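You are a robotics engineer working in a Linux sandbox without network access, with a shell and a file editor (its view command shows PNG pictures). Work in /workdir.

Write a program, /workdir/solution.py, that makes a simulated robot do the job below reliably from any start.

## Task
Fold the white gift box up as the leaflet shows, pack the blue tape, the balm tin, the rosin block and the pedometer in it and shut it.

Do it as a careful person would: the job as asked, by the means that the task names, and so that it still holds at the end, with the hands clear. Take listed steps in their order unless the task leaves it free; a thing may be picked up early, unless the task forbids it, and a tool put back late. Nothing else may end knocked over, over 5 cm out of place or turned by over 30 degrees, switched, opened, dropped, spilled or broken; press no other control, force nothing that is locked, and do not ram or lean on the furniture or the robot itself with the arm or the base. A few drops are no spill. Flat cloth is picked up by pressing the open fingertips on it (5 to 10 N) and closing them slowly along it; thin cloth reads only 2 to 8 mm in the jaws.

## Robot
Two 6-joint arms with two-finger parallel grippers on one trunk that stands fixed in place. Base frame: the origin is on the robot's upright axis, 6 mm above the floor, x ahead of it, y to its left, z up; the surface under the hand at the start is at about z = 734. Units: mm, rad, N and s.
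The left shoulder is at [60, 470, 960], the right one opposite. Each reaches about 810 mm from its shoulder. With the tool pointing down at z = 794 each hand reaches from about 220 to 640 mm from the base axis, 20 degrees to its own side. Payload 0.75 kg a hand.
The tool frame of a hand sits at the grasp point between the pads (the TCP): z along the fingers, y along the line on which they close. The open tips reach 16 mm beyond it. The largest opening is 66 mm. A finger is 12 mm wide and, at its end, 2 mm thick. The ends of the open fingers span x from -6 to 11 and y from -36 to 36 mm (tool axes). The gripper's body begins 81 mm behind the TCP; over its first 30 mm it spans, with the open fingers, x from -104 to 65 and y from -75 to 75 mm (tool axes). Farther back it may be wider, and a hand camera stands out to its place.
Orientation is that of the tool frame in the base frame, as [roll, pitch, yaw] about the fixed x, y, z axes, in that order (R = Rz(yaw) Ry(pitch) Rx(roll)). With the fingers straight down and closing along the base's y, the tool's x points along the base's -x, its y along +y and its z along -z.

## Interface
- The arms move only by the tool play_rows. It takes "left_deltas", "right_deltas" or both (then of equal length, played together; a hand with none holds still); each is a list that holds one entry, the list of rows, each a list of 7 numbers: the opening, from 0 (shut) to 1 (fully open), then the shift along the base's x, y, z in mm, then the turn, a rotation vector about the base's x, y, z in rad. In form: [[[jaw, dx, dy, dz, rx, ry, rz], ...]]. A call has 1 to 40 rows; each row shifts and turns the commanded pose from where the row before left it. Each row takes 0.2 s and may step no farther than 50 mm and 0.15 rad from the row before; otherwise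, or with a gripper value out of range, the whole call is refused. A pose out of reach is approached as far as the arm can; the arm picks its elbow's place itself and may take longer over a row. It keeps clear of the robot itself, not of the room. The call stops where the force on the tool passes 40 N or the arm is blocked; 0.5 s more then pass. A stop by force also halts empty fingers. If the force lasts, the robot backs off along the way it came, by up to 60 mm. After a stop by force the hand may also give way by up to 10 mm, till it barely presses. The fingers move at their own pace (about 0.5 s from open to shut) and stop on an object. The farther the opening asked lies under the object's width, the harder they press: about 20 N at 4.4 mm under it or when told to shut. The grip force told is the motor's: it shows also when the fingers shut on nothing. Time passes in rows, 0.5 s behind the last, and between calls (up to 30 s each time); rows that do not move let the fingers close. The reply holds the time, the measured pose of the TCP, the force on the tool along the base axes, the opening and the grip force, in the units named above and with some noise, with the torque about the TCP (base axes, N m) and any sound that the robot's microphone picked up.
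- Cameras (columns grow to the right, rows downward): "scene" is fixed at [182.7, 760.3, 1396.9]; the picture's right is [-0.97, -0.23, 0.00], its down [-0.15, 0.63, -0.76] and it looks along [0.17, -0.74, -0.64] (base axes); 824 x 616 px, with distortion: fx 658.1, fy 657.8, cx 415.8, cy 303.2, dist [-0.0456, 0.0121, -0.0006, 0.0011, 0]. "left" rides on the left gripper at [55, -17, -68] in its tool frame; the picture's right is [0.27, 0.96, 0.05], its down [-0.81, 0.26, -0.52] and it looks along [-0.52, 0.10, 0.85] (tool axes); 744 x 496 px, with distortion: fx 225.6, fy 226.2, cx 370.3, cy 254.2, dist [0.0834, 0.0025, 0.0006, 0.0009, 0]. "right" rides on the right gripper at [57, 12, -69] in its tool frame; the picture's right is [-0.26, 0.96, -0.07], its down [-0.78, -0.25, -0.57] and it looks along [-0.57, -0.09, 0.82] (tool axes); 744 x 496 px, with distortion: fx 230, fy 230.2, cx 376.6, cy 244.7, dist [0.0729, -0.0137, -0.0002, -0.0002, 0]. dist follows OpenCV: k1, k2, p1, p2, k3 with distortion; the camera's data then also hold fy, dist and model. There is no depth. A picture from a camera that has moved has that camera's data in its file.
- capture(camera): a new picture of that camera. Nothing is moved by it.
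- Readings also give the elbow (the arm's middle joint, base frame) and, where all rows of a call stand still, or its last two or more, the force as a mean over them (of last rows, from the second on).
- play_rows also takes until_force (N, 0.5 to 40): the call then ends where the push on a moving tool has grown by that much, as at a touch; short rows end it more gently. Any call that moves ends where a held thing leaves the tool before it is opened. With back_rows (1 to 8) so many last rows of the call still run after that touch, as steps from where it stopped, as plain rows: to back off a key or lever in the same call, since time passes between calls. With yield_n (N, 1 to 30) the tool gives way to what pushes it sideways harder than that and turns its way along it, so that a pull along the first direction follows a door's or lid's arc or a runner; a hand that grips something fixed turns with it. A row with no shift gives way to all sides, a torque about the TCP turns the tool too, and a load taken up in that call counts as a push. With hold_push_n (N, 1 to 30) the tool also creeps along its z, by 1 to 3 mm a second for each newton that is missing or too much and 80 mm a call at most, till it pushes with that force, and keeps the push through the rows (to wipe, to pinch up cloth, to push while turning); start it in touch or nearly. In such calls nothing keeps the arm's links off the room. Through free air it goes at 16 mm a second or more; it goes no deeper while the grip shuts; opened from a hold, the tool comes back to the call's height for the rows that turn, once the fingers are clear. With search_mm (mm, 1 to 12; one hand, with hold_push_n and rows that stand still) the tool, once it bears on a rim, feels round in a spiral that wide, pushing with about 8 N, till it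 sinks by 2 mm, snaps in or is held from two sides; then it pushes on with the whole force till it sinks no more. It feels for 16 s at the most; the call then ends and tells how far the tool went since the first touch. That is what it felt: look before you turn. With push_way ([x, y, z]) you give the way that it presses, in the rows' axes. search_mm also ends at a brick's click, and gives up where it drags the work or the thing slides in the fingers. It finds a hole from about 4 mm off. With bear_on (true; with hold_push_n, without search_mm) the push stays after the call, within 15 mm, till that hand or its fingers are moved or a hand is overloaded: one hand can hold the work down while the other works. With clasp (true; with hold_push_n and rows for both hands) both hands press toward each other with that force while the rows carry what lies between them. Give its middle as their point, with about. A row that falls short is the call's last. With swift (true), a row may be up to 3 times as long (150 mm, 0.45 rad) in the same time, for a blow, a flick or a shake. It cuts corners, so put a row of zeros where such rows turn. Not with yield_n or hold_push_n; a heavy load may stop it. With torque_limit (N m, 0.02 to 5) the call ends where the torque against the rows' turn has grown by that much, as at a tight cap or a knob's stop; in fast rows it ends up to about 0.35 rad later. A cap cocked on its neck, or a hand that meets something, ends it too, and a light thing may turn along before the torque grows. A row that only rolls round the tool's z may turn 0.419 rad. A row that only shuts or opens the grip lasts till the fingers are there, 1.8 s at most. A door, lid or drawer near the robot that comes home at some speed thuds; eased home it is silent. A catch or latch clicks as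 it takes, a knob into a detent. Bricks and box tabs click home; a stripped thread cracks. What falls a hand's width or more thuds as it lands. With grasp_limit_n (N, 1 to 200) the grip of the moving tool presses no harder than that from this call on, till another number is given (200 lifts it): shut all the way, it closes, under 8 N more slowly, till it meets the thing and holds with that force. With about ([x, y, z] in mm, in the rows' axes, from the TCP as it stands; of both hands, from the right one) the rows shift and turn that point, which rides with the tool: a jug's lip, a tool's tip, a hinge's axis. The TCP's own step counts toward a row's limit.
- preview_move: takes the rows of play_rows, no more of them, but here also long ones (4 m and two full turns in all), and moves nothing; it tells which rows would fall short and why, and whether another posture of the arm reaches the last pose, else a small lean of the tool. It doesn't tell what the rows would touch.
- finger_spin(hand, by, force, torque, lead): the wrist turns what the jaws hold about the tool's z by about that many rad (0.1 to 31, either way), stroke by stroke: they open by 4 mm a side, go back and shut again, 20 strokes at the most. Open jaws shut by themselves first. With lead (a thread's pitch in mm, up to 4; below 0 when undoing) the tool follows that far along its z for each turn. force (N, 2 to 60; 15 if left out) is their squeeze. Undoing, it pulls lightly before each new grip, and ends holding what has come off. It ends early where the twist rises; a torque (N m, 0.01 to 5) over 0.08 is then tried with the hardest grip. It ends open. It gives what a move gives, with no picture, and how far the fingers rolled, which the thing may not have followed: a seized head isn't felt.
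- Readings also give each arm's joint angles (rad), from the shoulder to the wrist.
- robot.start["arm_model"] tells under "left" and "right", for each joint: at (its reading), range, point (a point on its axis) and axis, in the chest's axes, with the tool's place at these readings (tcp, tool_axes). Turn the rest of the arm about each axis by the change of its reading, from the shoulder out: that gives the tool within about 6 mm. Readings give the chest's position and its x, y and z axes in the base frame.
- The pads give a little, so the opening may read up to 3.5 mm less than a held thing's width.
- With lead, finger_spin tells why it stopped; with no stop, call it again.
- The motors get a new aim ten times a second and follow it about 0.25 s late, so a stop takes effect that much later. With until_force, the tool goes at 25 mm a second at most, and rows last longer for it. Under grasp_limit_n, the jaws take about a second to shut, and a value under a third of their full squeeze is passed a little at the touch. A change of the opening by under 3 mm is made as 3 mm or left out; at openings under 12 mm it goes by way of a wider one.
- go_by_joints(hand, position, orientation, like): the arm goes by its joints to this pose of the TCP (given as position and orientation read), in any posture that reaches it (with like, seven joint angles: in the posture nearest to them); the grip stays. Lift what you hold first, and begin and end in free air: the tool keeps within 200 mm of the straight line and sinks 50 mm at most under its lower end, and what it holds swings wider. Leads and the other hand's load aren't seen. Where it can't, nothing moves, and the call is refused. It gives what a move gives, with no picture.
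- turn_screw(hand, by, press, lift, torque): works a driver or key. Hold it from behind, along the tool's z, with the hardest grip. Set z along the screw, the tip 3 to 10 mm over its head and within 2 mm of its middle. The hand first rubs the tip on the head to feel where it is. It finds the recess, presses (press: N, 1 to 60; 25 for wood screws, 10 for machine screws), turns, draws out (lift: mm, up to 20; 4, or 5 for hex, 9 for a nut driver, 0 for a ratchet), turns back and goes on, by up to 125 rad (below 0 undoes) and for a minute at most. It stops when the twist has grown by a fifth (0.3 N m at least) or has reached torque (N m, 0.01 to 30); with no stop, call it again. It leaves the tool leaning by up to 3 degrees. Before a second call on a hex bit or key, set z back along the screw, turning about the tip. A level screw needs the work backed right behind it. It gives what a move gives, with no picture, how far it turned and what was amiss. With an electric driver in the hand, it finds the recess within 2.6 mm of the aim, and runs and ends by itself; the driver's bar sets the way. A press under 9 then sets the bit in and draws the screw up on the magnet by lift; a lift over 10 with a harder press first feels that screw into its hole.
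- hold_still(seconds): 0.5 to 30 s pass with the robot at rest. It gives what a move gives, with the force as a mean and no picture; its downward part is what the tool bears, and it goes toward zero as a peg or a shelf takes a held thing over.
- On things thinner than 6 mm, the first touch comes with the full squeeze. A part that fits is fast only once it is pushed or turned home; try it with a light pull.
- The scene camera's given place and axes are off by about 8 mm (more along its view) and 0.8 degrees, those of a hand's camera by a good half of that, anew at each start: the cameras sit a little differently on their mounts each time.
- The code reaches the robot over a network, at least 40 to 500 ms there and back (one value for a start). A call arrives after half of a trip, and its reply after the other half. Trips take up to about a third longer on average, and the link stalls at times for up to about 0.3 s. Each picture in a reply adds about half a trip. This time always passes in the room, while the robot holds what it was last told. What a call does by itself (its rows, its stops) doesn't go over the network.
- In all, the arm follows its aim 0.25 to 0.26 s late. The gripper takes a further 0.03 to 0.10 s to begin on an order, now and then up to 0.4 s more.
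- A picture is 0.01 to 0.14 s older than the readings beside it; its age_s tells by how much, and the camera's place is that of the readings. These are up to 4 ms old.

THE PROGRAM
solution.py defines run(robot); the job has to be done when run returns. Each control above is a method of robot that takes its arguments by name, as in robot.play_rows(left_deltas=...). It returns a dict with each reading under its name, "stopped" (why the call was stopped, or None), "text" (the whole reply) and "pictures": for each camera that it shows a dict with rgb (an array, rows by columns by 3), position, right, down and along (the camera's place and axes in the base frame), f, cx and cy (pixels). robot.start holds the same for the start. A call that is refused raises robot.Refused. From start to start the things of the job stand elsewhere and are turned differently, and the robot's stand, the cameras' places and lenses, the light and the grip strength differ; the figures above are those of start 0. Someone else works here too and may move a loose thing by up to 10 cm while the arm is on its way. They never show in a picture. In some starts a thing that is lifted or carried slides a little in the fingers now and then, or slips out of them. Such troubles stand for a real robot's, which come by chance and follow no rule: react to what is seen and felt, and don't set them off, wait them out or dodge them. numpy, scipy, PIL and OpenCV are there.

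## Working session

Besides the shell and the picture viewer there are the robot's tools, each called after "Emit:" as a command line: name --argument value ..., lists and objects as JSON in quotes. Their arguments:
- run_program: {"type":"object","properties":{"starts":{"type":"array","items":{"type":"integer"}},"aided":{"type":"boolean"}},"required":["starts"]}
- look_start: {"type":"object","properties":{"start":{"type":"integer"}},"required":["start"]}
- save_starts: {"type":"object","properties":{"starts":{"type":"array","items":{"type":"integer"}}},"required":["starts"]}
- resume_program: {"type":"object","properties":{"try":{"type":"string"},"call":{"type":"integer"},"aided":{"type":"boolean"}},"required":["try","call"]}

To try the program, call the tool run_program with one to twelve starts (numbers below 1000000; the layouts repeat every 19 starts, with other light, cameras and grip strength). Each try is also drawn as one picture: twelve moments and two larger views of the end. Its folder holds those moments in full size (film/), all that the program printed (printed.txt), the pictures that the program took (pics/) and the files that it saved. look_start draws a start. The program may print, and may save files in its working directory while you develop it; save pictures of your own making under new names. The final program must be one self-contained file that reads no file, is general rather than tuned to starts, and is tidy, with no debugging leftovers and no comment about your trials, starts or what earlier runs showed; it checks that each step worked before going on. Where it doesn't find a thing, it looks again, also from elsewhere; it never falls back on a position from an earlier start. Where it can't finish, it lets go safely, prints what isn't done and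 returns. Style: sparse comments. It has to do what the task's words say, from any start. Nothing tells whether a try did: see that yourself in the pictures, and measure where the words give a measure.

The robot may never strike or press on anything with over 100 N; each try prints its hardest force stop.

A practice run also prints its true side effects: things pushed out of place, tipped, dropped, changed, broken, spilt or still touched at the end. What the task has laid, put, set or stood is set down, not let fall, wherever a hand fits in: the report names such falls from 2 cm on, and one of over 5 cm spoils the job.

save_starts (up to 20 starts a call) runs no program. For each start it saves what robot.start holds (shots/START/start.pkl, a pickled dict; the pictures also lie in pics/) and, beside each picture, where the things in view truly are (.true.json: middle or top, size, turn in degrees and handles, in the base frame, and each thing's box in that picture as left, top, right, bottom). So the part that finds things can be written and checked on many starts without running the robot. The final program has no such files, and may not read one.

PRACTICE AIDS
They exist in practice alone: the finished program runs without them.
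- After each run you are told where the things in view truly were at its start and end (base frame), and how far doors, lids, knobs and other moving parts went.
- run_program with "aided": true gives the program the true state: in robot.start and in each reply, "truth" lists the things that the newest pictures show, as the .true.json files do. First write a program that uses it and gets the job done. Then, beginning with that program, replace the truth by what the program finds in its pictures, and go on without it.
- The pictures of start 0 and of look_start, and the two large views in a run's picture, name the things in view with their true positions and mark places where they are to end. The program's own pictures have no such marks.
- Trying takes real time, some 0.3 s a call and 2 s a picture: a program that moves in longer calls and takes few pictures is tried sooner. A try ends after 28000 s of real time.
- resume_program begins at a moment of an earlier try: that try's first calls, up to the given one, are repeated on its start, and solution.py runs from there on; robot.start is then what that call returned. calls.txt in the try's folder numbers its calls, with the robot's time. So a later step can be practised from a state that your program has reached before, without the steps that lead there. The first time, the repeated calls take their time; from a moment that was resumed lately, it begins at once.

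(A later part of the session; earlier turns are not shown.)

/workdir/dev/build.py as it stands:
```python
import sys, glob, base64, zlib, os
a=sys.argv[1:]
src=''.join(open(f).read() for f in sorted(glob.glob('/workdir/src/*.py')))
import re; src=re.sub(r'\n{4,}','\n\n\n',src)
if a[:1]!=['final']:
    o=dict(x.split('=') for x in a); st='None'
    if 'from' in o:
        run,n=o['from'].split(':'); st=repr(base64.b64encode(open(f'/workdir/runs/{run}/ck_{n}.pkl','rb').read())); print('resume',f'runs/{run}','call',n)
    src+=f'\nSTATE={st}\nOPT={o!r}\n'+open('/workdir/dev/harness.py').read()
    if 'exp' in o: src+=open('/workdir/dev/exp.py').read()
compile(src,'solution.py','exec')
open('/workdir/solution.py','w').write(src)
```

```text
truly, parts that move: white gift box left side turns from 90 (shut) to 0 (open) degrees: 0 at the start, 0 to 145.9 on the way, 89.6 at the end; white gift box left front ear turns from 90 (shut) to 0 (open) degrees: -0 at the start, -27.5 to 139.9 on the way, 89.6 at the end; white gift box front wall turns from 90 (shut) to 0 (open) degrees: -0 at the start, -0 to 90.5 on the way, 89.5 at the end; white gift box wall top turns from 90 (shut) to 0 (open) degrees: -0 at the start, -0.1 to 97.4 on the way, 79.4 at the end; white gift box inner wall turns from 90 (shut) to 0 (open) degrees: 0 at the start, 0 to 110.8 on the way, 99.6 at the end; white gift box left back ear turns from 90 (shut) to 0 (open) degrees: 0 at the start, -27.5 to 147.1 on the way, 89.4 at the end; white gift box back wall turns from 90 (shut) to 0 (open) degrees: -0 at the start, -2.1 to 90.5 on the way, 87.5 at the end; white gift box right side turns from 90 (shut) to 0 (open) degrees: 0 at the start, 0 to 144.3 on the way, 89.6 at the end

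start 212: the program ran to its end; ended at 2029 s after 736 calls; force stops 0; side effects: none; picture: runs/088_start212/film.png
truly, at the start (base frame, mm): white gift box middle [457.0, 99.0, 733.0], turned 6.0 degrees; blue tape middle [340.0, -245.0, 745.0], turned -157.0 degrees; white gift box inside top [456.0, 101.0, 734.0], turned 6.0 degrees; balm tin middle [411.0, -301.0, 745.0], turned 75.0 degrees; rosin block middle [397.0, -165.0, 745.0], turned -104.0 degrees; pedometer middle [458.0, -224.0, 744.0], turned 87.0 degrees; gift goods tray middle [405.0, -239.0, 736.0], turned -23.0 degrees; white gift box left front ear middle [363.0, -23.0, 733.0], turned to -0.0 degrees (shut 90.0, open 0.0); white gift box left side middle [351.0, 89.0, 733.0], turned to 0.0 degrees (shut 90.0, open 0.0); white gift box inner wall middle [473.0, -65.0, 733.0], turned to 0.0 degrees (shut 90.0, open 0.0); white gift box left back ear middle [340.0, 198.0, 733.0], turned to 0.0 degrees (shut 90.0, open 0.0); white gift box front wall middle [468.0, -11.0, 733.0], turned to -0.0 degrees (shut 90.0, open 0.0); white gift box wall top middle [471.0, -38.0, 733.0], turned to -0.0 degrees (shut 90.0, open 0.0); white gift box back wall middle [445.0, 210.0, 733.0], turned to -0.0 degrees (shut 90.0, open 0.0); white gift box right front ear middle [573.0, -2.0, 733.0], turned to -0.0 degrees (shut 90.0, open 0.0); white gift box right side middle [562.0, 110.0, 733.0], turned to 0.0 degrees (shut 90.0, open 0.0)
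truly, at the end (base frame, mm): white gift box middle [438.0, 25.0, 733.0], turned 20.0 degrees; white gift box inside top [437.0, 26.0, 734.0], turned 20.0 degrees; gift goods tray middle [405.0, -239.0, 736.0], turned -23.0 degrees; white gift box back wall middle [408.0, 107.0, 757.0], turned to 87.5 degrees (shut 90.0, open 0.0); white gift box right back ear middle [460.0, 122.0, 757.0], turned to 89.4 degrees (shut 90.0, open 0.0); white gift box left front ear middle [417.0, -72.0, 757.0], turned to 89.6 degrees (shut 90.0, open 0.0); white gift box wall top middle [466.0, -54.0, 782.0], turned to 79.5 degrees (shut 90.0, open 0.0); white gift box lid middle [435.0, 31.0, 778.0], turned to 94.8 degrees (shut 90.0, open 0.0); white gift box front wall middle [467.0, -57.0, 757.0], turned to 89.5 degrees (shut 90.0, open 0.0); white gift box inner wall middle [465.0, -50.0, 759.0], turned to 99.5 degrees (shut 90.0, open 0.0); white gift box lid flap middle [463.0, -46.0, 755.0], turned to 84.9 degrees (shut 90.0, open 0.0); white gift box left side middle [361.0, -3.0, 757.0], turned to 89.7 degrees (shut 90.0, open 0.0); white gift box left lid wing middle [363.0, 3.0, 759.0], turned to 88.2 degrees (shut 90.0, open 0.0); white gift box right lid wing middle [509.0, 56.0, 759.0], turned to 87.8 degrees (shut 90.0, open 0.0); white gift box right side middle [514.0, 52.0, 757.0], turned to 89.7 degrees (shut 90.0, open 0.0); white gift box right front ear middle [515.0, -36.0, 757.0], turned to 89.6 degrees (shut 90.0, open 0.0)
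truly, parts that move: white gift box left front ear turns from 90 (shut) to 0 (open) degrees: -0 at the start, -27.9 to 145.7 on the way, 89.6 at the end; white gift box left side turns from 90 (shut) to 0 (open) degrees: 0 at the start, 0 to 146.7 on the way, 89.7 at the end; white gift box inner wall turns from 90 (shut) to 0 (open) degrees: 0 at the start, 0 to 110.3 on the way, 99.5 at the end; white gift box left back ear turns from 90 (shut) to 0 (open) degrees: 0 at the start, -27.9 to 146.8 on the way, 89.4 at the end; white gift box front wall turns from 90 (shut) to 0 (open) degrees: -0 at the start, -0 to 90.5 on the way, 89.5 at the end; white gift box wall top turns from 90 (shut) to 0 (open) degrees: -0 at the start, -0.1 to 97.5 on the way, 79.5 at the end; white gift box back wall turns from 90 (shut) to 0 (open) degrees: -0 at the start, -2 to 90.5 on the way, 87.5 at the end; white gift box right front ear turns from 90 (shut) to 0 (open) degrees: -0 at the start, -25.1 to 149.7 on the way, 89.6 at the end

start 213: the program ran to its end; ended at 2286 s after 807 calls; force stops 0; side effects: none; picture: runs/088_start213/film.png
truly, at the start (base frame, mm): white gift box middle [361.0, 107.0, 743.0], turned 7.0 degrees; blue tape middle [298.0, -297.0, 755.0], turned 178.0 degrees; white gift box inside top [361.0, 109.0, 744.0], turned 7.0 degrees; balm tin middle [317.0, -191.0, 755.0], turned -71.0 degrees; rosin block middle [387.0, -213.0, 755.0], turned -107.0 degrees; pedometer middle [402.0, -285.0, 754.0], turned -56.0 degrees; white gift box left front ear middle [270.0, -18.0, 743.0], turned to -0.0 degrees (shut 90.0, open 0.0); white gift box left side middle [256.0, 94.0, 743.0], turned to 0.0 degrees (shut 90.0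, open 0.0); white gift box front wall middle [375.0, -3.0, 743.0], turned to -0.0 degrees (shut 90.0, open 0.0); white gift box wall top middle [378.0, -30.0, 743.0], turned to -0.0 degrees (shut 90.0, open 0.0); gift goods tray middle [357.0, -249.0, 746.0], turned -97.0 degrees; white gift box inner wall middle [382.0, -57.0, 743.0], turned to 0.0 degrees (shut 90.0, open 0.0); white gift box left back ear middle [242.0, 203.0, 743.0], turned to 0.0 degrees (shut 90.0, open 0.0); white gift box right front ear middle [480.0, 9.0, 743.0], turned to -0.0 degrees (shut 90.0, open 0.0); white gift box right side middle [466.0, 120.0, 743.0], turned to 0.0 degrees (shut 90.0, open 0.0); white gift box back wall middle [347.0, 217.0, 743.0], turned to -0.0 degrees (shut 90.0, open 0.0)
truly, at the end (base frame, mm): white gift box inside top [405.0, 19.0, 744.0], turned 11.0 degrees; gift goods tray middle [357.0, -249.0, 746.0], turned -97.0 degrees; white gift box back wall middle [388.0, 103.0, 767.0], turned to 90.0 degrees (shut 90.0, open 0.0); white gift box right back ear middle [442.0, 110.0, 767.0], turned to 89.6 degrees (shut 90.0, open 0.0); white gift box wall top middle [421.0, -64.0, 791.0], turned to 79.4 degrees (shut 90.0, open 0.0); white gift box front wall middle [422.0, -67.0, 767.0], turned to 89.5 degrees (shut 90.0, open 0.0); white gift box inner wall middle [421.0, -60.0, 768.0], turned to 99.6 degrees (shut 90.0, open 0.0); white gift box lid middle [404.0, 23.0, 787.0], turned to 92.4 degrees (shut 90.0, open 0.0); white gift box left lid wing middle [329.0, 5.0, 769.0], turned to 88.5 degrees (shut 90.0, open 0.0); white gift box right front ear middle [473.0, -54.0, 767.0], turned to 89.6 degrees (shut 90.0, open 0.0); white gift box left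 side middle [325.0, 2.0, 767.0], turned to 89.4 degrees (shut 90.0, open 0.0); white gift box right lid wing middle [481.0, 36.0, 769.0], turned to 88.4 degrees (shut 90.0, open 0.0); white gift box right side middle [485.0, 34.0, 767.0], turned to 89.4 degrees (shut 90.0, open 0.0); gift box leaflet middle [673.0, 163.0, 874.0], turned -106.0 degrees
truly, parts that move: white gift box left front ear turns from 90 (shut) to 0 (open) degrees: -0 at the start, -29.8 to 144.6 on the way, 89.6 at the end; white gift box left side turns from 90 (shut) to 0 (open) degrees: 0 at the start, 0 to 147.1 on the way, 89.4 at the end; white gift box front wall turns from 90 (shut) to 0 (open) degrees: -0 at the start, -0 to 90.5 on the way, 89.5 at the end; white gift box wall top turns from 90 (shut) to 0 (open) degrees: -0 at the start, -0.1 to 97.4 on the way, 79.4 at the end; white gift box inner wall turns from 90 (shut) to 0 (open) degrees: 0 at the start, 0 to 109.3 on the way, 99.6 at the end; white gift box left back ear turns from 90 (shut) to 0 (open) degrees: 0 at the start, -29.7 to 149.4 on the way, 89.6 at the end; white gift box right front ear turns from 90 (shut) to 0 (open) degrees: -0 at the start, -26.4 to 148.7 on the way, 89.6 at the end; white gift box right side turns from 90 (shut) to 0 (open) degrees: 0 at the start, 0 to 145.6 on the way, 89.4 at the end

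start 214: the program ran to its end; ended at 2184 s after 757 calls; force stops 0; side effects: none; picture: runs/088_start214/film.png
truly, at the start (base frame, mm): white gift box middle [345.0, 336.0, 736.0], turned -4.0 degrees; blue tape middle [385.0, -99.0, 749.0], turned 88.0 degrees; white gift box inside top [345.0, 337.0, 738.0], turned -4.0 degrees; balm tin middle [461.0, -76.0, 749.0], turned -35.0 degrees; rosin block middle [415.0, 11.0, 749.0], turned -3.0 degrees; pedometer middle [341.0, -38.0, 748.0], turned -78.0 degrees; white gift box right side middle [450.0, 329.0, 736.0], turned to 0.0 degrees (shut 90.0, open 0.0); white gift box right back ear middle [457.0, 439.0, 736.0], turned to 0.0 degrees (shut 90.0, open 0.0); gift box leaflet middle [706.0, 345.0, 867.0], turned -102.0 degrees; white gift box right front ear middle [443.0, 217.0, 736.0], turned to -0.0 degrees (shut 90.0, open 0.0); white gift box back wall middle [351.0, 446.0, 736.0], turned to -0.0 degrees (shut 90.0, open 0.0); white gift box front wall middle [338.0, 225.0, 736.0], turned to -0.0 degrees (shut 90.0, open 0.0); white gift box wall top middle [336.0, 198.0, 736.0], turned to -0.0 degrees (shut 90.0, open 0.0); white gift box right lid wing middle [454.0, 549.0, 736.0], turned to 0.0 degrees (shut 90.0, open 0.0); white gift box inner wall middle [334.0, 171.0, 736.0], turned to 0.0 degrees (shut 90.0, open 0.0); white gift box lid middle [358.0, 551.0, 736.0], turned to 0.0 degrees (shut 90.0, open 0.0)
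truly, at the end (base frame, mm): white gift box inside top [411.0, 213.0, 738.0], turned 22.0 degrees; white gift box lid middle [409.0, 218.0, 781.0], turned to 94.7 degrees (shut 90.0, open 0.0); white gift box back wall middle [379.0, 293.0, 760.0], turned to 87.6 degrees (shut 90.0, open 0.0); white gift box left lid wing middle [338.0, 187.0, 762.0], turned to 89.2 degrees (shut 90.0, open 0.0); white gift box left side middle [336.0, 181.0, 760.0], turned to 89.8 degrees (shut 90.0, open 0.0); white gift box right lid wing middle [482.0, 244.0, 762.0], turned to 88.0 degrees (shut 90.0, open 0.0); white gift box wall top middle [442.0, 134.0, 785.0], turned to 79.5 degrees (shut 90.0, open 0.0); white gift box right side middle [487.0, 241.0, 760.0], turned to 89.6 degrees (shut 90.0, open 0.0); white gift box inner wall middle [441.0, 137.0, 762.0], turned to 99.5 degrees (shut 90.0, open 0.0); white gift box front wall middle [443.0, 131.0, 760.0], turned to 89.5 degrees (shut 90.0, open 0.0); white gift box right front ear middle [491.0, 153.0, 761.0], turned to 89.6 degrees (shut 90.0, open 0.0); gift goods tray middle [397.0, -43.0, 740.0], turned 43.0 degrees; gift box leaflet middle [706.0, 345.0, 867.0], turned -102.0 degrees
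truly, parts that move: white gift box right side turns from 90 (shut) to 0 (open) degrees: 0 at the start, 0 to 144.3 on the way, 89.6 at the end; white gift box right back ear turns from 90 (shut) to 0 (open) degrees: 0 at the start, -22.9 to 150.6 on the way, 89.4 at the end; white gift box right front ear turns from 90 (shut) to 0 (open) degrees: -0 at the start, -22.9 to 149.4 on the way, 89.6 at the end; white gift box back wall turns from 90 (shut) to 0 (open) degrees: -0 at the start, -2 to 90.5 on the way, 87.6 at the end; white gift box front wall turns from 90 (shut) to 0 (open) degrees: -0 at the start, -0 to 90.5 on the way, 89.5 at the end; white gift box wall top turns from 90 (shut) to 0 (open) degrees: -0 at the start, -0.1 to 97.6 on the way, 79.5 at the end; white gift box right lid wing turns from 90 (shut) to 0 (open) degrees: 0 at the start, 0 to 147.9 on the way, 88 at the end; white gift box inner wall turns from 90 (shut) to 0 (open) degrees: 0 at the start, 0 to 110.5 on the way, 99.5 at the end

start 215: the program ran to its end; ended at 2141 s after 834 calls; force stops 0; side effects: none; picture: runs/088_start215/film.png
truly, at the start (base frame, mm): white gift box middle [305.0, 100.0, 739.0], turned -35.0 degrees; blue tape middle [375.0, -230.0, 751.0], turned -106.0 degrees; white gift box inside top [306.0, 101.0, 740.0], turned -35.0 degrees; balm tin middle [310.0, -219.0, 751.0], turned 64.0 degrees; rosin block middle [281.0, -302.0, 751.0], turned -12.0 degrees; pedometer middle [359.0, -314.0, 750.0], turned 123.0 degrees; white gift box front wall middle [241.0, 9.0, 739.0], turned to -0.0 degrees (shut 90.0, open 0.0); white gift box right front ear middle [327.0, -53.0, 739.0], turned to -0.0 degrees (shut 90.0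, open 0.0); white gift box wall top middle [226.0, -13.0, 739.0], turned to -0.0 degrees (shut 90.0, open 0.0); white gift box inner wall middle [210.0, -35.0, 739.0], turned to 0.0 degrees (shut 90.0, open 0.0); white gift box right side middle [391.0, 39.0, 739.0], turned to 0.0 degrees (shut 90.0, open 0.0); white gift box left front ear middle [154.0, 69.0, 739.0], turned to -0.0 degrees (shut 90.0, open 0.0); white gift box left side middle [219.0, 161.0, 739.0], turned to 0.0 degrees (shut 90.0, open 0.0); white gift box back wall middle [369.0, 191.0, 739.0], turned to -0.0 degrees (shut 90.0, open 0.0); white gift box right back ear middle [455.0, 130.0, 739.0], turned to 0.0 degrees (shut 90.0, open 0.0); white gift box left back ear middle [282.0, 251.0, 739.0], turned to 0.0 degrees (shut 90.0, open 0.0)
truly, at the end (base frame, mm): white gift box inside top [397.0, 10.0, 740.0], turned 17.0 degrees; gift goods tray middle [335.0, -274.0, 742.0], turned 165.0 degrees; white gift box back wall middle [372.0, 93.0, 763.0], turned to 87.5 degrees (shut 90.0, open 0.0); white gift box right back ear middle [425.0, 105.0, 763.0], turned to 89.4 degrees (shut 90.0, open 0.0); white gift box wall top middle [422.0, -71.0, 788.0], turned to 80.3 degrees (shut 90.0, open 0.0); white gift box front wall middle [423.0, -74.0, 763.0], turned to 89.5 degrees (shut 90.0, open 0.0); white gift box inner wall middle [421.0, -67.0, 764.0], turned to 98.7 degrees (shut 90.0, open 0.0); white gift box lid middle [395.0, 15.0, 784.0], turned to 94.8 degrees (shut 90.0, open 0.0); white gift box left side middle [320.0, -15.0, 763.0], turned to 90.1 degrees (shut 90.0, open 0.0); white gift box right front ear middle [472.0, -56.0, 763.0], turned to 89.6 degrees (shut 90.0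, open 0.0); white gift box left lid wing middle [322.0, -10.0, 765.0], turned to 88.2 degrees (shut 90.0, open 0.0); white gift box right lid wing middle [470.0, 36.0, 765.0], turned to 87.8 degrees (shut 90.0, open 0.0); white gift box right side middle [475.0, 33.0, 763.0], turned to 89.7 degrees (shut 90.0, open 0.0)
truly, parts that move: white gift box front wall turns from 90 (shut) to 0 (open) degrees: -0 at the start, -0 to 90.5 on the way, 89.5 at the end; white gift box right front ear turns from 90 (shut) to 0 (open) degrees: -0 at the start, -27.9 to 147.7 on the way, 89.6 at the end; white gift box wall top turns from 90 (shut) to 0 (open) degrees: -0 at the start, -0.1 to 97.3 on the way, 80.3 at the end; white gift box inner wall turns from 90 (shut) to 0 (open) degrees: 0 at the start, 0 to 111 on the way, 98.7 at the end; white gift box right side turns from 90 (shut) to 0 (open) degrees: 0 at the start, 0 to 146.7 on the way, 89.7 at the end; white gift box left front ear turns from 90 (shut) to 0 (open) degrees: -0 at the start, -47.9 to 147.3 on the way, 89.6 at the end; white gift box left side turns from 90 (shut) to 0 (open) degrees: 0 at the start, 0 to 151.5 on the way, 90.1 at the end; white gift box back wall turns from 90 (shut) to 0 (open) degrees: -0 at the start, -2 to 90.5 on the way, 87.5 at the end

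start 216: the program ran to its end; ended at 1882 s after 706 calls; force stops 0; side effects: none; picture: runs/088_start216/film.png
truly, at the start (base frame, mm): white gift box middle [289.0, 45.0, 749.0], turned -12.0 degrees; blue tape middle [449.0, -290.0, 761.0], turned -14.0 degrees; white gift box inside top [289.0, 47.0, 750.0], turned -12.0 degrees; balm tin middle [386.0, -348.0, 761.0], turned 74.0 degrees; rosin block middle [319.0, -295.0, 761.0], turned 48.0 degrees; pedometer middle [365.0, -234.0, 760.0], turned 156.0 degrees; white gift box right side middle [392.0, 24.0, 749.0], turned to 0.0 degrees (shut 90.0, open 0.0); white gift box right front ear middle [370.0, -86.0, 749.0], turned to -0.0 degrees (shut 90.0, open 0.0); white gift box front wall middle [266.0, -63.0, 749.0], turned to -0.0 degrees (shut 90.0, open 0.0); white gift box wall top middle [261.0, -90.0, 749.0], turned to -0.0 degrees (shut 90.0, open 0.0); white gift box inner wall middle [256.0, -116.0, 749.0], turned to 0.0 degrees (shut 90.0, open 0.0); white gift box right back ear middle [414.0, 132.0, 749.0], turned to 0.0 degrees (shut 90.0, open 0.0); white gift box back wall middle [311.0, 154.0, 749.0], turned to -0.0 degrees (shut 90.0, open 0.0); white gift box left side middle [185.0, 67.0, 749.0], turned to 0.0 degrees (shut 90.0, open 0.0); white gift box left back ear middle [207.0, 174.0, 749.0], turned to 0.0 degrees (shut 90.0, open 0.0); white gift box right lid wing middle [426.0, 241.0, 749.0], turned to 0.0 degrees (shut 90.0, open 0.0)
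truly, at the end (base frame, mm): white gift box inside top [409.0, 19.0, 750.0], turned 18.0 degrees; gift goods tray middle [376.0, -305.0, 752.0], turned 51.0 degrees; white gift box back wall middle [382.0, 100.0, 773.0], turned to 87.6 degrees (shut 90.0, open 0.0); white gift box right back ear middle [435.0, 113.0, 773.0], turned to 90.0 degrees (shut 90.0, open 0.0); white gift box wall top middle [435.0, -62.0, 798.0], turned to 79.8 degrees (shut 90.0, open 0.0); white gift box front wall middle [436.0, -65.0, 773.0], turned to 89.5 degrees (shut 90.0, open 0.0); white gift box inner wall middle [434.0, -59.0, 774.0], turned to 99.2 degrees (shut 90.0, open 0.0); white gift box lid middle [407.0, 24.0, 794.0], turned to 94.7 degrees (shut 90.0, open 0.0); white gift box lid flap middle [433.0, -54.0, 771.0], turned to 85.1 degrees (shut 90.0, open 0.0); white gift box left side middle [332.0, -9.0, 773.0], turned to 89.6 degrees (shut 90.0, open 0.0); white gift box right lid wing middle [481.0, 46.0, 775.0], turned to 88.5 degrees (shut 90.0, open 0.0); white gift box left lid wing middle [334.0, -3.0, 775.0], turned to 87.8 degrees (shut 90.0, open 0.0); white gift box right front ear middle [485.0, -46.0, 773.0], turned to 89.6 degrees (shut 90.0, open 0.0); white gift box right side middle [487.0, 43.0, 773.0], turned to 89.6 degrees (shut 90.0, open 0.0)
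truly, parts that move: white gift box right side turns from 90 (shut) to 0 (open) degrees: 0 at the start, 0 to 144 on the way, 89.6 at the end; white gift box right front ear turns from 90 (shut) to 0 (open) degrees: -0 at the start, -22 to 148.7 on the way, 89.6 at the end; white gift box front wall turns from 90 (shut) to 0 (open) degrees: -0 at the start, -0 to 90.5 on the way, 89.5 at the end; white gift box wall top turns from 90 (shut) to 0 (open) degrees: -0 at the start, -0.1 to 97.4 on the way, 79.8 at the end; white gift box inner wall turns from 90 (shut) to 0 (open) degrees: 0 at the start, 0 to 106.9 on the way, 99.2 at the end; white gift box right back ear turns from 90 (shut) to 0 (open) degrees: 0 at the start, -21.9 to 151.8 on the way, 90 at the end; white gift box back wall turns from 90 (shut) to 0 (open) degrees: -0 at the start, -2.1 to 90.5 on the way, 87.6 at the end; white gift box left side turns from 90 (shut) to 0 (open) degrees: 0 at the start, 0 to 146.5 on the way, 89.6 at the end

start 217: the program ran to its end; ended at 1991 s after 752 calls; force stops 1, the hardest at 40 N; side effects: none; picture: runs/088_start217/film.png
truly, at the start (base frame, mm): white gift box middle [320.0, 102.0, 744.0], turned -9.0 degrees; blue tape middle [461.0, -290.0, 757.0], turned -8.0 degrees; white gift box inside top [320.0, 104.0, 746.0], turned -9.0 degrees; balm tin middle [380.0, -179.0, 757.0], turned 179.0 degrees; rosin block middle [389.0, -257.0, 757.0], turned 99.0 degrees; pedometer middle [445.0, -153.0, 756.0], turned -63.0 degrees; white gift box front wall middle [303.0, -7.0, 744.0], turned to -0.0 degrees (shut 90.0, open 0.0); white gift box right side middle [425.0, 86.0, 744.0], turned to 0.0 degrees (shut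 90.0, open 0.0); white gift box right front ear middle [407.0, -25.0, 744.0], turned to -0.0 degrees (shut 90.0, open 0.0); white gift box wall top middle [299.0, -35.0, 744.0], turned to -0.0 degrees (shut 90.0, open 0.0); white gift box inner wall middle [295.0, -61.0, 744.0], turned to 0.0 degrees (shut 90.0, open 0.0); white gift box left side middle [216.0, 118.0, 744.0], turned to 0.0 degrees (shut 90.0, open 0.0); white gift box left front ear middle [199.0, 7.0, 744.0], turned to -0.0 degrees (shut 90.0, open 0.0); gift goods tray middle [423.0, -227.0, 748.0], turned 10.0 degrees; white gift box back wall middle [337.0, 211.0, 744.0], turned to -0.0 degrees (shut 90.0, open 0.0); white gift box right back ear middle [441.0, 195.0, 744.0], turned to 0.0 degrees (shut 90.0, open 0.0)
truly, at the end (base frame, mm): white gift box inside top [410.0, 24.0, 746.0], turned 20.0 degrees; gift goods tray middle [423.0, -227.0, 748.0], turned 10.0 degrees; white gift box back wall middle [381.0, 104.0, 768.0], turned to 87.5 degrees (shut 90.0, open 0.0); white gift box right back ear middle [434.0, 119.0, 768.0], turned to 89.5 degrees (shut 90.0, open 0.0); white gift box wall top middle [440.0, -56.0, 793.0], turned to 78.9 degrees (shut 90.0, open 0.0); gift box leaflet middle [626.0, 203.0, 875.0], turned -82.0 degrees; white gift box lid middle [409.0, 29.0, 789.0], turned to 94.8 degrees (shut 90.0, open 0.0); white gift box front wall middle [441.0, -59.0, 768.0], turned to 89.5 degrees (shut 90.0, open 0.0); white gift box inner wall middle [439.0, -53.0, 770.0], turned to 100.1 degrees (shut 90.0, open 0.0); white gift box lid flap middle [437.0, -49.0, 766.0], turned to 84.9 degrees (shut 90.0, open 0.0); white gift box right lid wing middle [482.0, 53.0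, 770.0], turned to 87.8 degrees (shut 90.0, open 0.0); white gift box right side middle [488.0, 50.0, 768.0], turned to 89.6 degrees (shut 90.0, open 0.0); white gift box left side middle [334.0, -6.0, 768.0], turned to 89.6 degrees (shut 90.0, open 0.0); white gift box left lid wing middle [337.0, 0.0, 770.0], turned to 89.3 degrees (shut 90.0, open 0.0)
truly, parts that move: white gift box front wall turns from 90 (shut) to 0 (open) degrees: -0 at the start, -0 to 90.5 on the way, 89.5 at the end; white gift box right side turns from 90 (shut) to 0 (open) degrees: 0 at the start, 0 to 146.6 on the way, 89.6 at the end; white gift box right front ear turns from 90 (shut) to 0 (open) degrees: -0 at the start, -27.9 to 148 on the way, 89.6 at the end; white gift box wall top turns from 90 (shut) to 0 (open) degrees: -0 at the start, -0.1 to 96.7 on the way, 78.9 at the end; white gift box inner wall turns from 90 (shut) to 0 (open) degrees: 0 at the start, 0 to 111.7 on the way, 100.1 at the end; white gift box left side turns from 90 (shut) to 0 (open) degrees: 0 at the start, 0 to 146.5 on the way, 89.6 at the end; white gift box left front ear turns from 90 (shut) to 0 (open) degrees: -0 at the start, -27.9 to 148.6 on the way, 89.6 at the end; white gift box back wall turns from 90 (shut) to 0 (open) degrees: -0 at the start, -2.1 to 90.5 on the way, 87.5 at the end

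start 218: the program ran to its end; ended at 2210 s after 789 calls; force stops 1, the hardest at 40 N; side effects: none; picture: runs/088_start218/film.png
truly, at the start (base frame, mm): white gift box middle [429.0, 254.0, 743.0], turned 0.0 degrees; blue tape middle [442.0, -130.0, 756.0], turned -52.0 degrees; white gift box inside top [429.0, 255.0, 745.0], turned 0.0 degrees; balm tin middle [513.0, -124.0, 756.0], turned 15.0 degrees; rosin block middle [498.0, -207.0, 756.0], turned 172.0 degrees; pedometer middle [568.0, -216.0, 755.0], turned 77.0 degrees; white gift box left front ear middle [324.0, 141.0, 743.0], turned to -0.0 degrees (shut 90.0, open 0.0); white gift box left side middle [324.0, 254.0, 743.0], turned to 0.0 degrees (shut 90.0, open 0.0); white gift box front wall middle [429.0, 143.0, 743.0], turned to -0.0 degrees (shut 90.0, open 0.0); white gift box wall top middle [429.0, 116.0, 743.0], turned to -0.0 degrees (shut 90.0, open 0.0); white gift box inner wall middle [429.0, 89.0, 743.0], turned to 0.0 degrees (shut 90.0, open 0.0); gift goods tray middle [508.0, -170.0, 747.0], turned -162.0 degrees; white gift box left back ear middle [324.0, 364.0, 743.0], turned to 0.0 degrees (shut 90.0, open 0.0); white gift box back wall middle [429.0, 365.0, 743.0], turned to -0.0 degrees (shut 90.0, open 0.0); white gift box right front ear middle [535.0, 141.0, 743.0], turned to -0.0 degrees (shut 90.0, open 0.0); white gift box right side middle [535.0, 254.0, 743.0], turned to 0.0 degrees (shut 90.0, open 0.0)
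truly, at the end (base frame, mm): white gift box inside top [411.0, 26.0, 745.0], turned 21.0 degrees; white gift box back wall middle [381.0, 107.0, 767.0], turned to 87.5 degrees (shut 90.0, open 0.0); white gift box wall top middle [441.0, -54.0, 792.0], turned to 78.9 degrees (shut 90.0, open 0.0); gift goods tray middle [506.0, -168.0, 747.0], turned -163.0 degrees; white gift box lid middle [409.0, 31.0, 788.0], turned to 94.8 degrees (shut 90.0, open 0.0); white gift box front wall middle [442.0, -57.0, 767.0], turned to 89.5 degrees (shut 90.0, open 0.0); white gift box inner wall middle [439.0, -50.0, 769.0], turned to 100.1 degrees (shut 90.0, open 0.0); white gift box right lid wing middle [482.0, 56.0, 769.0], turned to 88.5 degrees (shut 90.0, open 0.0); white gift box lid flap middle [438.0, -46.0, 765.0], turned to 84.9 degrees (shut 90.0, open 0.0); white gift box right side middle [488.0, 53.0, 767.0], turned to 89.6 degrees (shut 90.0, open 0.0); white gift box left lid wing middle [337.0, 2.0, 769.0], turned to 89.0 degrees (shut 90.0, open 0.0); white gift box left side middle [335.0, -4.0, 767.0], turned to 90.5 degrees (shut 90.0, open 0.0); white gift box right front ear middle [490.0, -35.0, 768.0], turned to 89.6 degrees (shut 90.0, open 0.0)
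truly, parts that move: white gift box left front ear turns from 90 (shut) to 0 (open) degrees: -0 at the start, -33.2 to 143.4 on the way, 89.6 at the end; white gift box left side turns from 90 (shut) to 0 (open) degrees: 0 at the start, 0 to 147.9 on the way, 90.5 at the end; white gift box front wall turns from 90 (shut) to 0 (open) degrees: -0 at the start, -0 to 90.5 on the way, 89.5 at the end; white gift box wall top turns from 90 (shut) to 0 (open) degrees: -0 at the start, -0 to 97.4 on the way, 78.9 at the end; white gift box inner wall turns from 90 (shut) to 0 (open) degrees: 0 at the start, 0 to 110.9 on the way, 100.1 at the end; white gift box left back ear turns from 90 (shut) to 0 (open) degrees: 0 at the start, -33.2 to 147.6 on the way, 89.4 at the end; white gift box back wall turns from 90 (shut) to 0 (open) degrees: -0 at the start, -2.1 to 90.5 on the way, 87.5 at the end; white gift box right front ear turns from 90 (shut) to 0 (open) degrees: -0 at the start, -22.1 to 147.6 on the way, 89.6 at the end

start 219: the program ran to its end; ended at 2305 s after 807 calls; force stops 2, the hardest at 40 N; side effects: none; picture: runs/088_start219/film.png
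truly, at the start (base frame, mm): white gift box middle [388.0, 245.0, 746.0], turned -11.0 degrees; blue tape middle [343.0, -82.0, 759.0], turned -26.0 degrees; white gift box inside top [389.0, 246.0, 748.0], turned -11.0 degrees; balm tin middle [269.0, -125.0, 759.0], turned 178.0 degrees; rosin block middle [404.0, -139.0, 759.0], turned -70.0 degrees; pedometer middle [343.0, -201.0, 758.0], turned -52.0 degrees; gift goods tray middle [344.0, -129.0, 750.0], turned -139.0 degrees; white gift box inner wall middle [357.0, 83.0, 746.0], turned to 0.0 degrees (shut 90.0, open 0.0); white gift box left front ear middle [264.0, 154.0, 746.0], turned to -0.0 degrees (shut 90.0, open 0.0); white gift box front wall middle [367.0, 136.0, 746.0], turned to -0.0 degrees (shut 90.0, open 0.0); white gift box wall top middle [362.0, 109.0, 746.0], turned to -0.0 degrees (shut 90.0, open 0.0); white gift box left side middle [285.0, 265.0, 746.0], turned to 0.0 degrees (shut 90.0, open 0.0); white gift box right front ear middle [471.0, 114.0, 746.0], turned to -0.0 degrees (shut 90.0, open 0.0); white gift box right side middle [492.0, 225.0, 746.0], turned to 0.0 degrees (shut 90.0, open 0.0); white gift box left back ear middle [306.0, 373.0, 746.0], turned to 0.0 degrees (shut 90.0, open 0.0); white gift box back wall middle [409.0, 353.0, 746.0], turned to -0.0 degrees (shut 90.0, open 0.0)
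truly, at the end (base frame, mm): white gift box inside top [410.0, 130.0, 748.0], turned 20.0 degrees; white gift box back wall middle [381.0, 210.0, 770.0], turned to 89.6 degrees (shut 90.0, open 0.0); white gift box right back ear middle [434.0, 226.0, 770.0], turned to 89.6 degrees (shut 90.0, open 0.0); white gift box lid middle [409.0, 134.0, 791.0], turned to 92.7 degrees (shut 90.0, open 0.0); white gift box left lid wing middle [337.0, 105.0, 772.0], turned to 89.0 degrees (shut 90.0, open 0.0); white gift box left side middle [334.0, 101.0, 770.0], turned to 90.2 degrees (shut 90.0, open 0.0); gift goods tray middle [338.0, -136.0, 750.0], turned -139.0 degrees; white gift box right lid wing middle [482.0, 157.0, 772.0], turned to 88.7 degrees (shut 90.0, open 0.0); white gift box right side middle [487.0, 156.0, 770.0], turned to 89.4 degrees (shut 90.0, open 0.0); white gift box wall top middle [438.0, 50.0, 795.0], turned to 78.9 degrees (shut 90.0, open 0.0); white gift box inner wall middle [437.0, 54.0, 772.0], turned to 100.1 degrees (shut 90.0, open 0.0); white gift box front wall middle [440.0, 47.0, 770.0], turned to 89.5 degrees (shut 90.0, open 0.0); white gift box right front ear middle [488.0, 68.0, 770.0], turned to 89.6 degrees (shut 90.0, open 0.0)
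truly, parts that move: white gift box inner wall turns from 90 (shut) to 0 (open) degrees: 0 at the start, 0 to 111 on the way, 100.1 at the end; white gift box left front ear turns from 90 (shut) to 0 (open) degrees: -0 at the start, -27.9 to 145.4 on the way, 89.6 at the end; white gift box front wall turns from 90 (shut) to 0 (open) degrees: -0 at the start, -0 to 90.5 on the way, 89.5 at the end; white gift box wall top turns from 90 (shut) to 0 (open) degrees: -0 at the start, -0.1 to 97.9 on the way, 78.9 at the end; white gift box left side turns from 90 (shut) to 0 (open) degrees: 0 at the start, 0 to 146.5 on the way, 90.2 at the end; white gift box right front ear turns from 90 (shut) to 0 (open) degrees: -0 at the start, -25.6 to 146.8 on the way, 89.6 at the end; white gift box right side turns from 90 (shut) to 0 (open) degrees: 0 at the start, 0 to 145.3 on the way, 89.4 at the end; white gift box left back ear turns from 90 (shut) to 0 (open) degrees: 0 at the start, -27.9 to 150.1 on the way, 89.6 at the end

start 220: the program ran to its end; ended at 2001 s after 690 calls; force stops 0; side effects: none; picture: runs/088_start220/film.png
truly, at the start (base frame, mm): white gift box middle [322.0, 103.0, 751.0], turned -19.0 degrees; blue tape middle [344.0, -268.0, 764.0], turned 24.0 degrees; white gift box inside top [322.0, 105.0, 753.0], turned -19.0 degrees; balm tin middle [399.0, -328.0, 764.0], turned 137.0 degrees; rosin block middle [465.0, -250.0, 764.0], turned 156.0 degrees; pedometer middle [404.0, -202.0, 763.0], turned 104.0 degrees; white gift box right side middle [421.0, 68.0, 751.0], turned to 0.0 degrees (shut 90.0, open 0.0); white gift box front wall middle [285.0, -1.0, 751.0], turned to -0.0 degrees (shut 90.0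, open 0.0); white gift box right front ear middle [384.0, -38.0, 751.0], turned to -0.0 degrees (shut 90.0, open 0.0); white gift box wall top middle [276.0, -27.0, 751.0], turned to -0.0 degrees (shut 90.0, open 0.0); gift goods tray middle [405.0, -258.0, 755.0], turned -32.0 degrees; white gift box inner wall middle [267.0, -52.0, 751.0], turned to 0.0 degrees (shut 90.0, open 0.0); white gift box left side middle [222.0, 138.0, 751.0], turned to 0.0 degrees (shut 90.0, open 0.0); white gift box back wall middle [358.0, 208.0, 751.0], turned to -0.0 degrees (shut 90.0, open 0.0); white gift box right back ear middle [458.0, 172.0, 751.0], turned to 0.0 degrees (shut 90.0, open 0.0); white gift box left front ear middle [185.0, 32.0, 751.0], turned to -0.0 degrees (shut 90.0, open 0.0)
truly, at the end (base frame, mm): white gift box inside top [406.0, 19.0, 753.0], turned 19.0 degrees; gift goods tray middle [405.0, -258.0, 755.0], turned -32.0 degrees; white gift box back wall middle [378.0, 101.0, 775.0], turned to 87.5 degrees (shut 90.0, open 0.0); white gift box right back ear middle [431.0, 114.0, 775.0], turned to 89.4 degrees (shut 90.0, open 0.0); white gift box wall top middle [433.0, -61.0, 800.0], turned to 79.0 degrees (shut 90.0, open 0.0); white gift box front wall middle [434.0, -64.0, 775.0], turned to 89.5 degrees (shut 90.0, open 0.0); white gift box inner wall middle [432.0, -58.0, 777.0], turned to 99.9 degrees (shut 90.0, open 0.0); white gift box lid middle [404.0, 24.0, 796.0], turned to 94.8 degrees (shut 90.0, open 0.0); white gift box left side middle [329.0, -8.0, 775.0], turned to 89.6 degrees (shut 90.0, open 0.0); white gift box right lid wing middle [478.0, 47.0, 777.0], turned to 88.7 degrees (shut 90.0, open 0.0); white gift box right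 front ear middle [482.0, -44.0, 775.0], turned to 89.6 degrees (shut 90.0, open 0.0); white gift box right side middle [483.0, 44.0, 775.0], turned to 89.6 degrees (shut 90.0, open 0.0)
truly, parts that move: white gift box right side turns from 90 (shut) to 0 (open) degrees: 0 at the start, 0 to 144.9 on the way, 89.6 at the end; white gift box front wall turns from 90 (shut) to 0 (open) degrees: -0 at the start, -0 to 90.5 on the way, 89.5 at the end; white gift box right front ear turns from 90 (shut) to 0 (open) degrees: -0 at the start, -24.5 to 146.8 on the way, 89.6 at the end; white gift box wall top turns from 90 (shut) to 0 (open) degrees: -0 at the start, -0.1 to 97.4 on the way, 79 at the end; white gift box inner wall turns from 90 (shut) to 0 (open) degrees: 0 at the start, 0 to 109.7 on the way, 99.9 at the end; white gift box left side turns from 90 (shut) to 0 (open) degrees: 0 at the start, 0 to 149.2 on the way, 89.6 at the end; white gift box back wall turns from 90 (shut) to 0 (open) degrees: -0 at the start, -2 to 90.5 on the way, 87.5 at the end; white gift box right back ear turns from 90 (shut) to 0 (open) degrees: 0 at the start, -24.4 to 151.4 on the way, 89.4 at the end
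```

```bash
cd /workdir; wc -c runs/088_*/printed.txt | tail -1; head -5 runs/088_start217/calls.txt | cut -c1-200; grep -il "stop" runs/088_*/calls.txt; grep -i "stop\|force" runs/088_start21[789]/calls.txt | cut -c1-220 | head; ls runs/088_start217; ls runs/088_start217/pics | tail -12
```

```text
0 total
1 0.1 s capture
2 2.7 s play_rows
3 3.5 s go_by_joints
4 7.2 s play_rows
5 8.0 s go_by_joints
calls.txt
film
film.png
pics
printed.txt
solution.py
776_right.json
776_right.png
786_left.json
786_left.png
787_right.json
787_right.png
789_right.json
789_right.png
811_left.json
811_left.png
812_right.json
812_right.png
```

```bash
cd /workdir && cat > tmp/s28.py <<'E'
import glob,cv2,numpy as np,sys
ims=[]
for d in sorted(glob.glob(f'/workdir/runs/{sys.argv[1]}_*')):
    L=sorted(glob.glob(d+'/pics/*_left.png'),key=lambda s:int(s.split('/')[-1].split('_')[0]))
    pair=[]
    for f in L[-2:]:
        n=int(f.split('/')[-1].split('_')[0]); im=cv2.imread(f'{d}/pics/{n+1}_right.png')
        im=cv2.resize(im[0:215,240:500],(300,248),interpolation=cv2.INTER_CUBIC); pair.append(im)
    im=np.hstack(pair); cv2.putText(im,d[-3:],(4,20),0,.7,(0,0,255),2); ims.append(im)
while len(ims)%3: ims.append(ims[0]*0)
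cv2.imwrite('/workdir/tmp/a.png',np.vstack([np.hstack(ims[i:i+3]) for i in range(0,len(ims),3)]))
E
python3 tmp/s28.py 088
```

```text
(no output)
```

View /workdir/tmp/a.png

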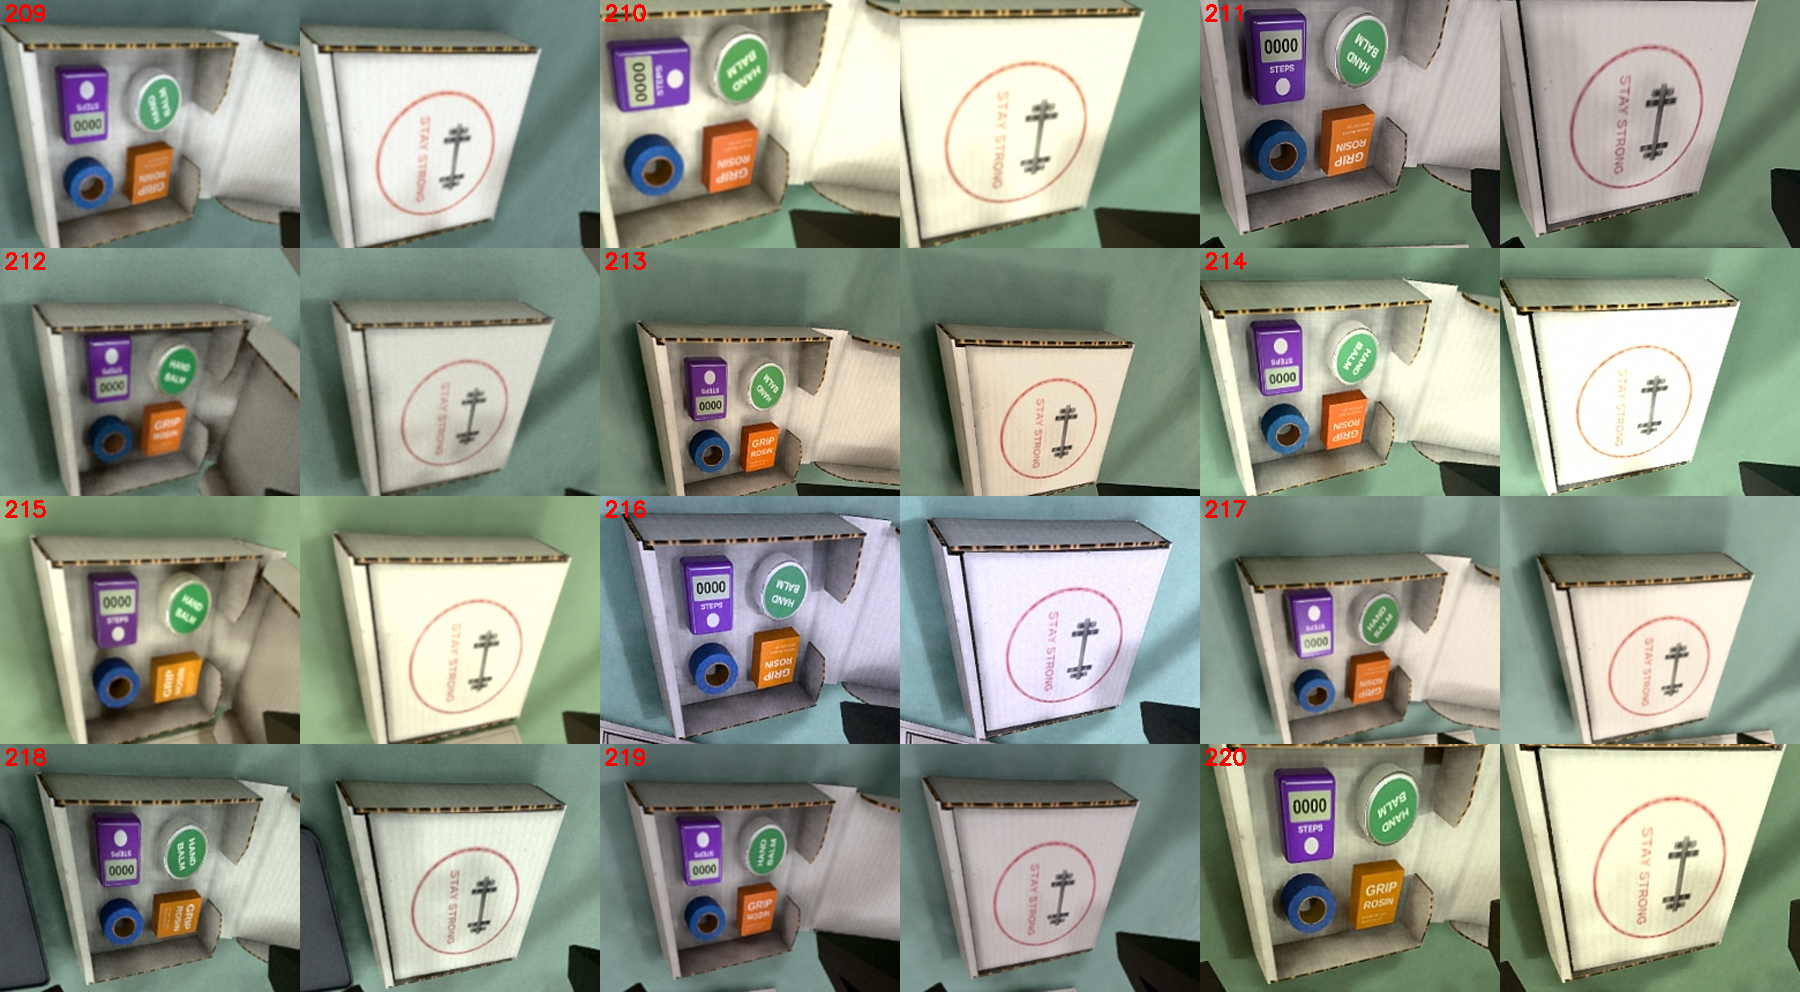

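```bash
cd /workdir && cp solution.py tmp/final_v1.py && cp -r src tmp/src_v1 && python3 dev/build.py && tail -3 solution.py | cut -c1-100
```

```text
    except Exception as e:
        brief(f'FAIL #{spy.n} '+'>'.join(f'{t.name}:{t.lineno}' for t in traceback.extract_tb(e.__tr
    print(' '.join(BRIEF)[-900:]); pickle.dump(DATA,open('data.pkl','wb'))
```

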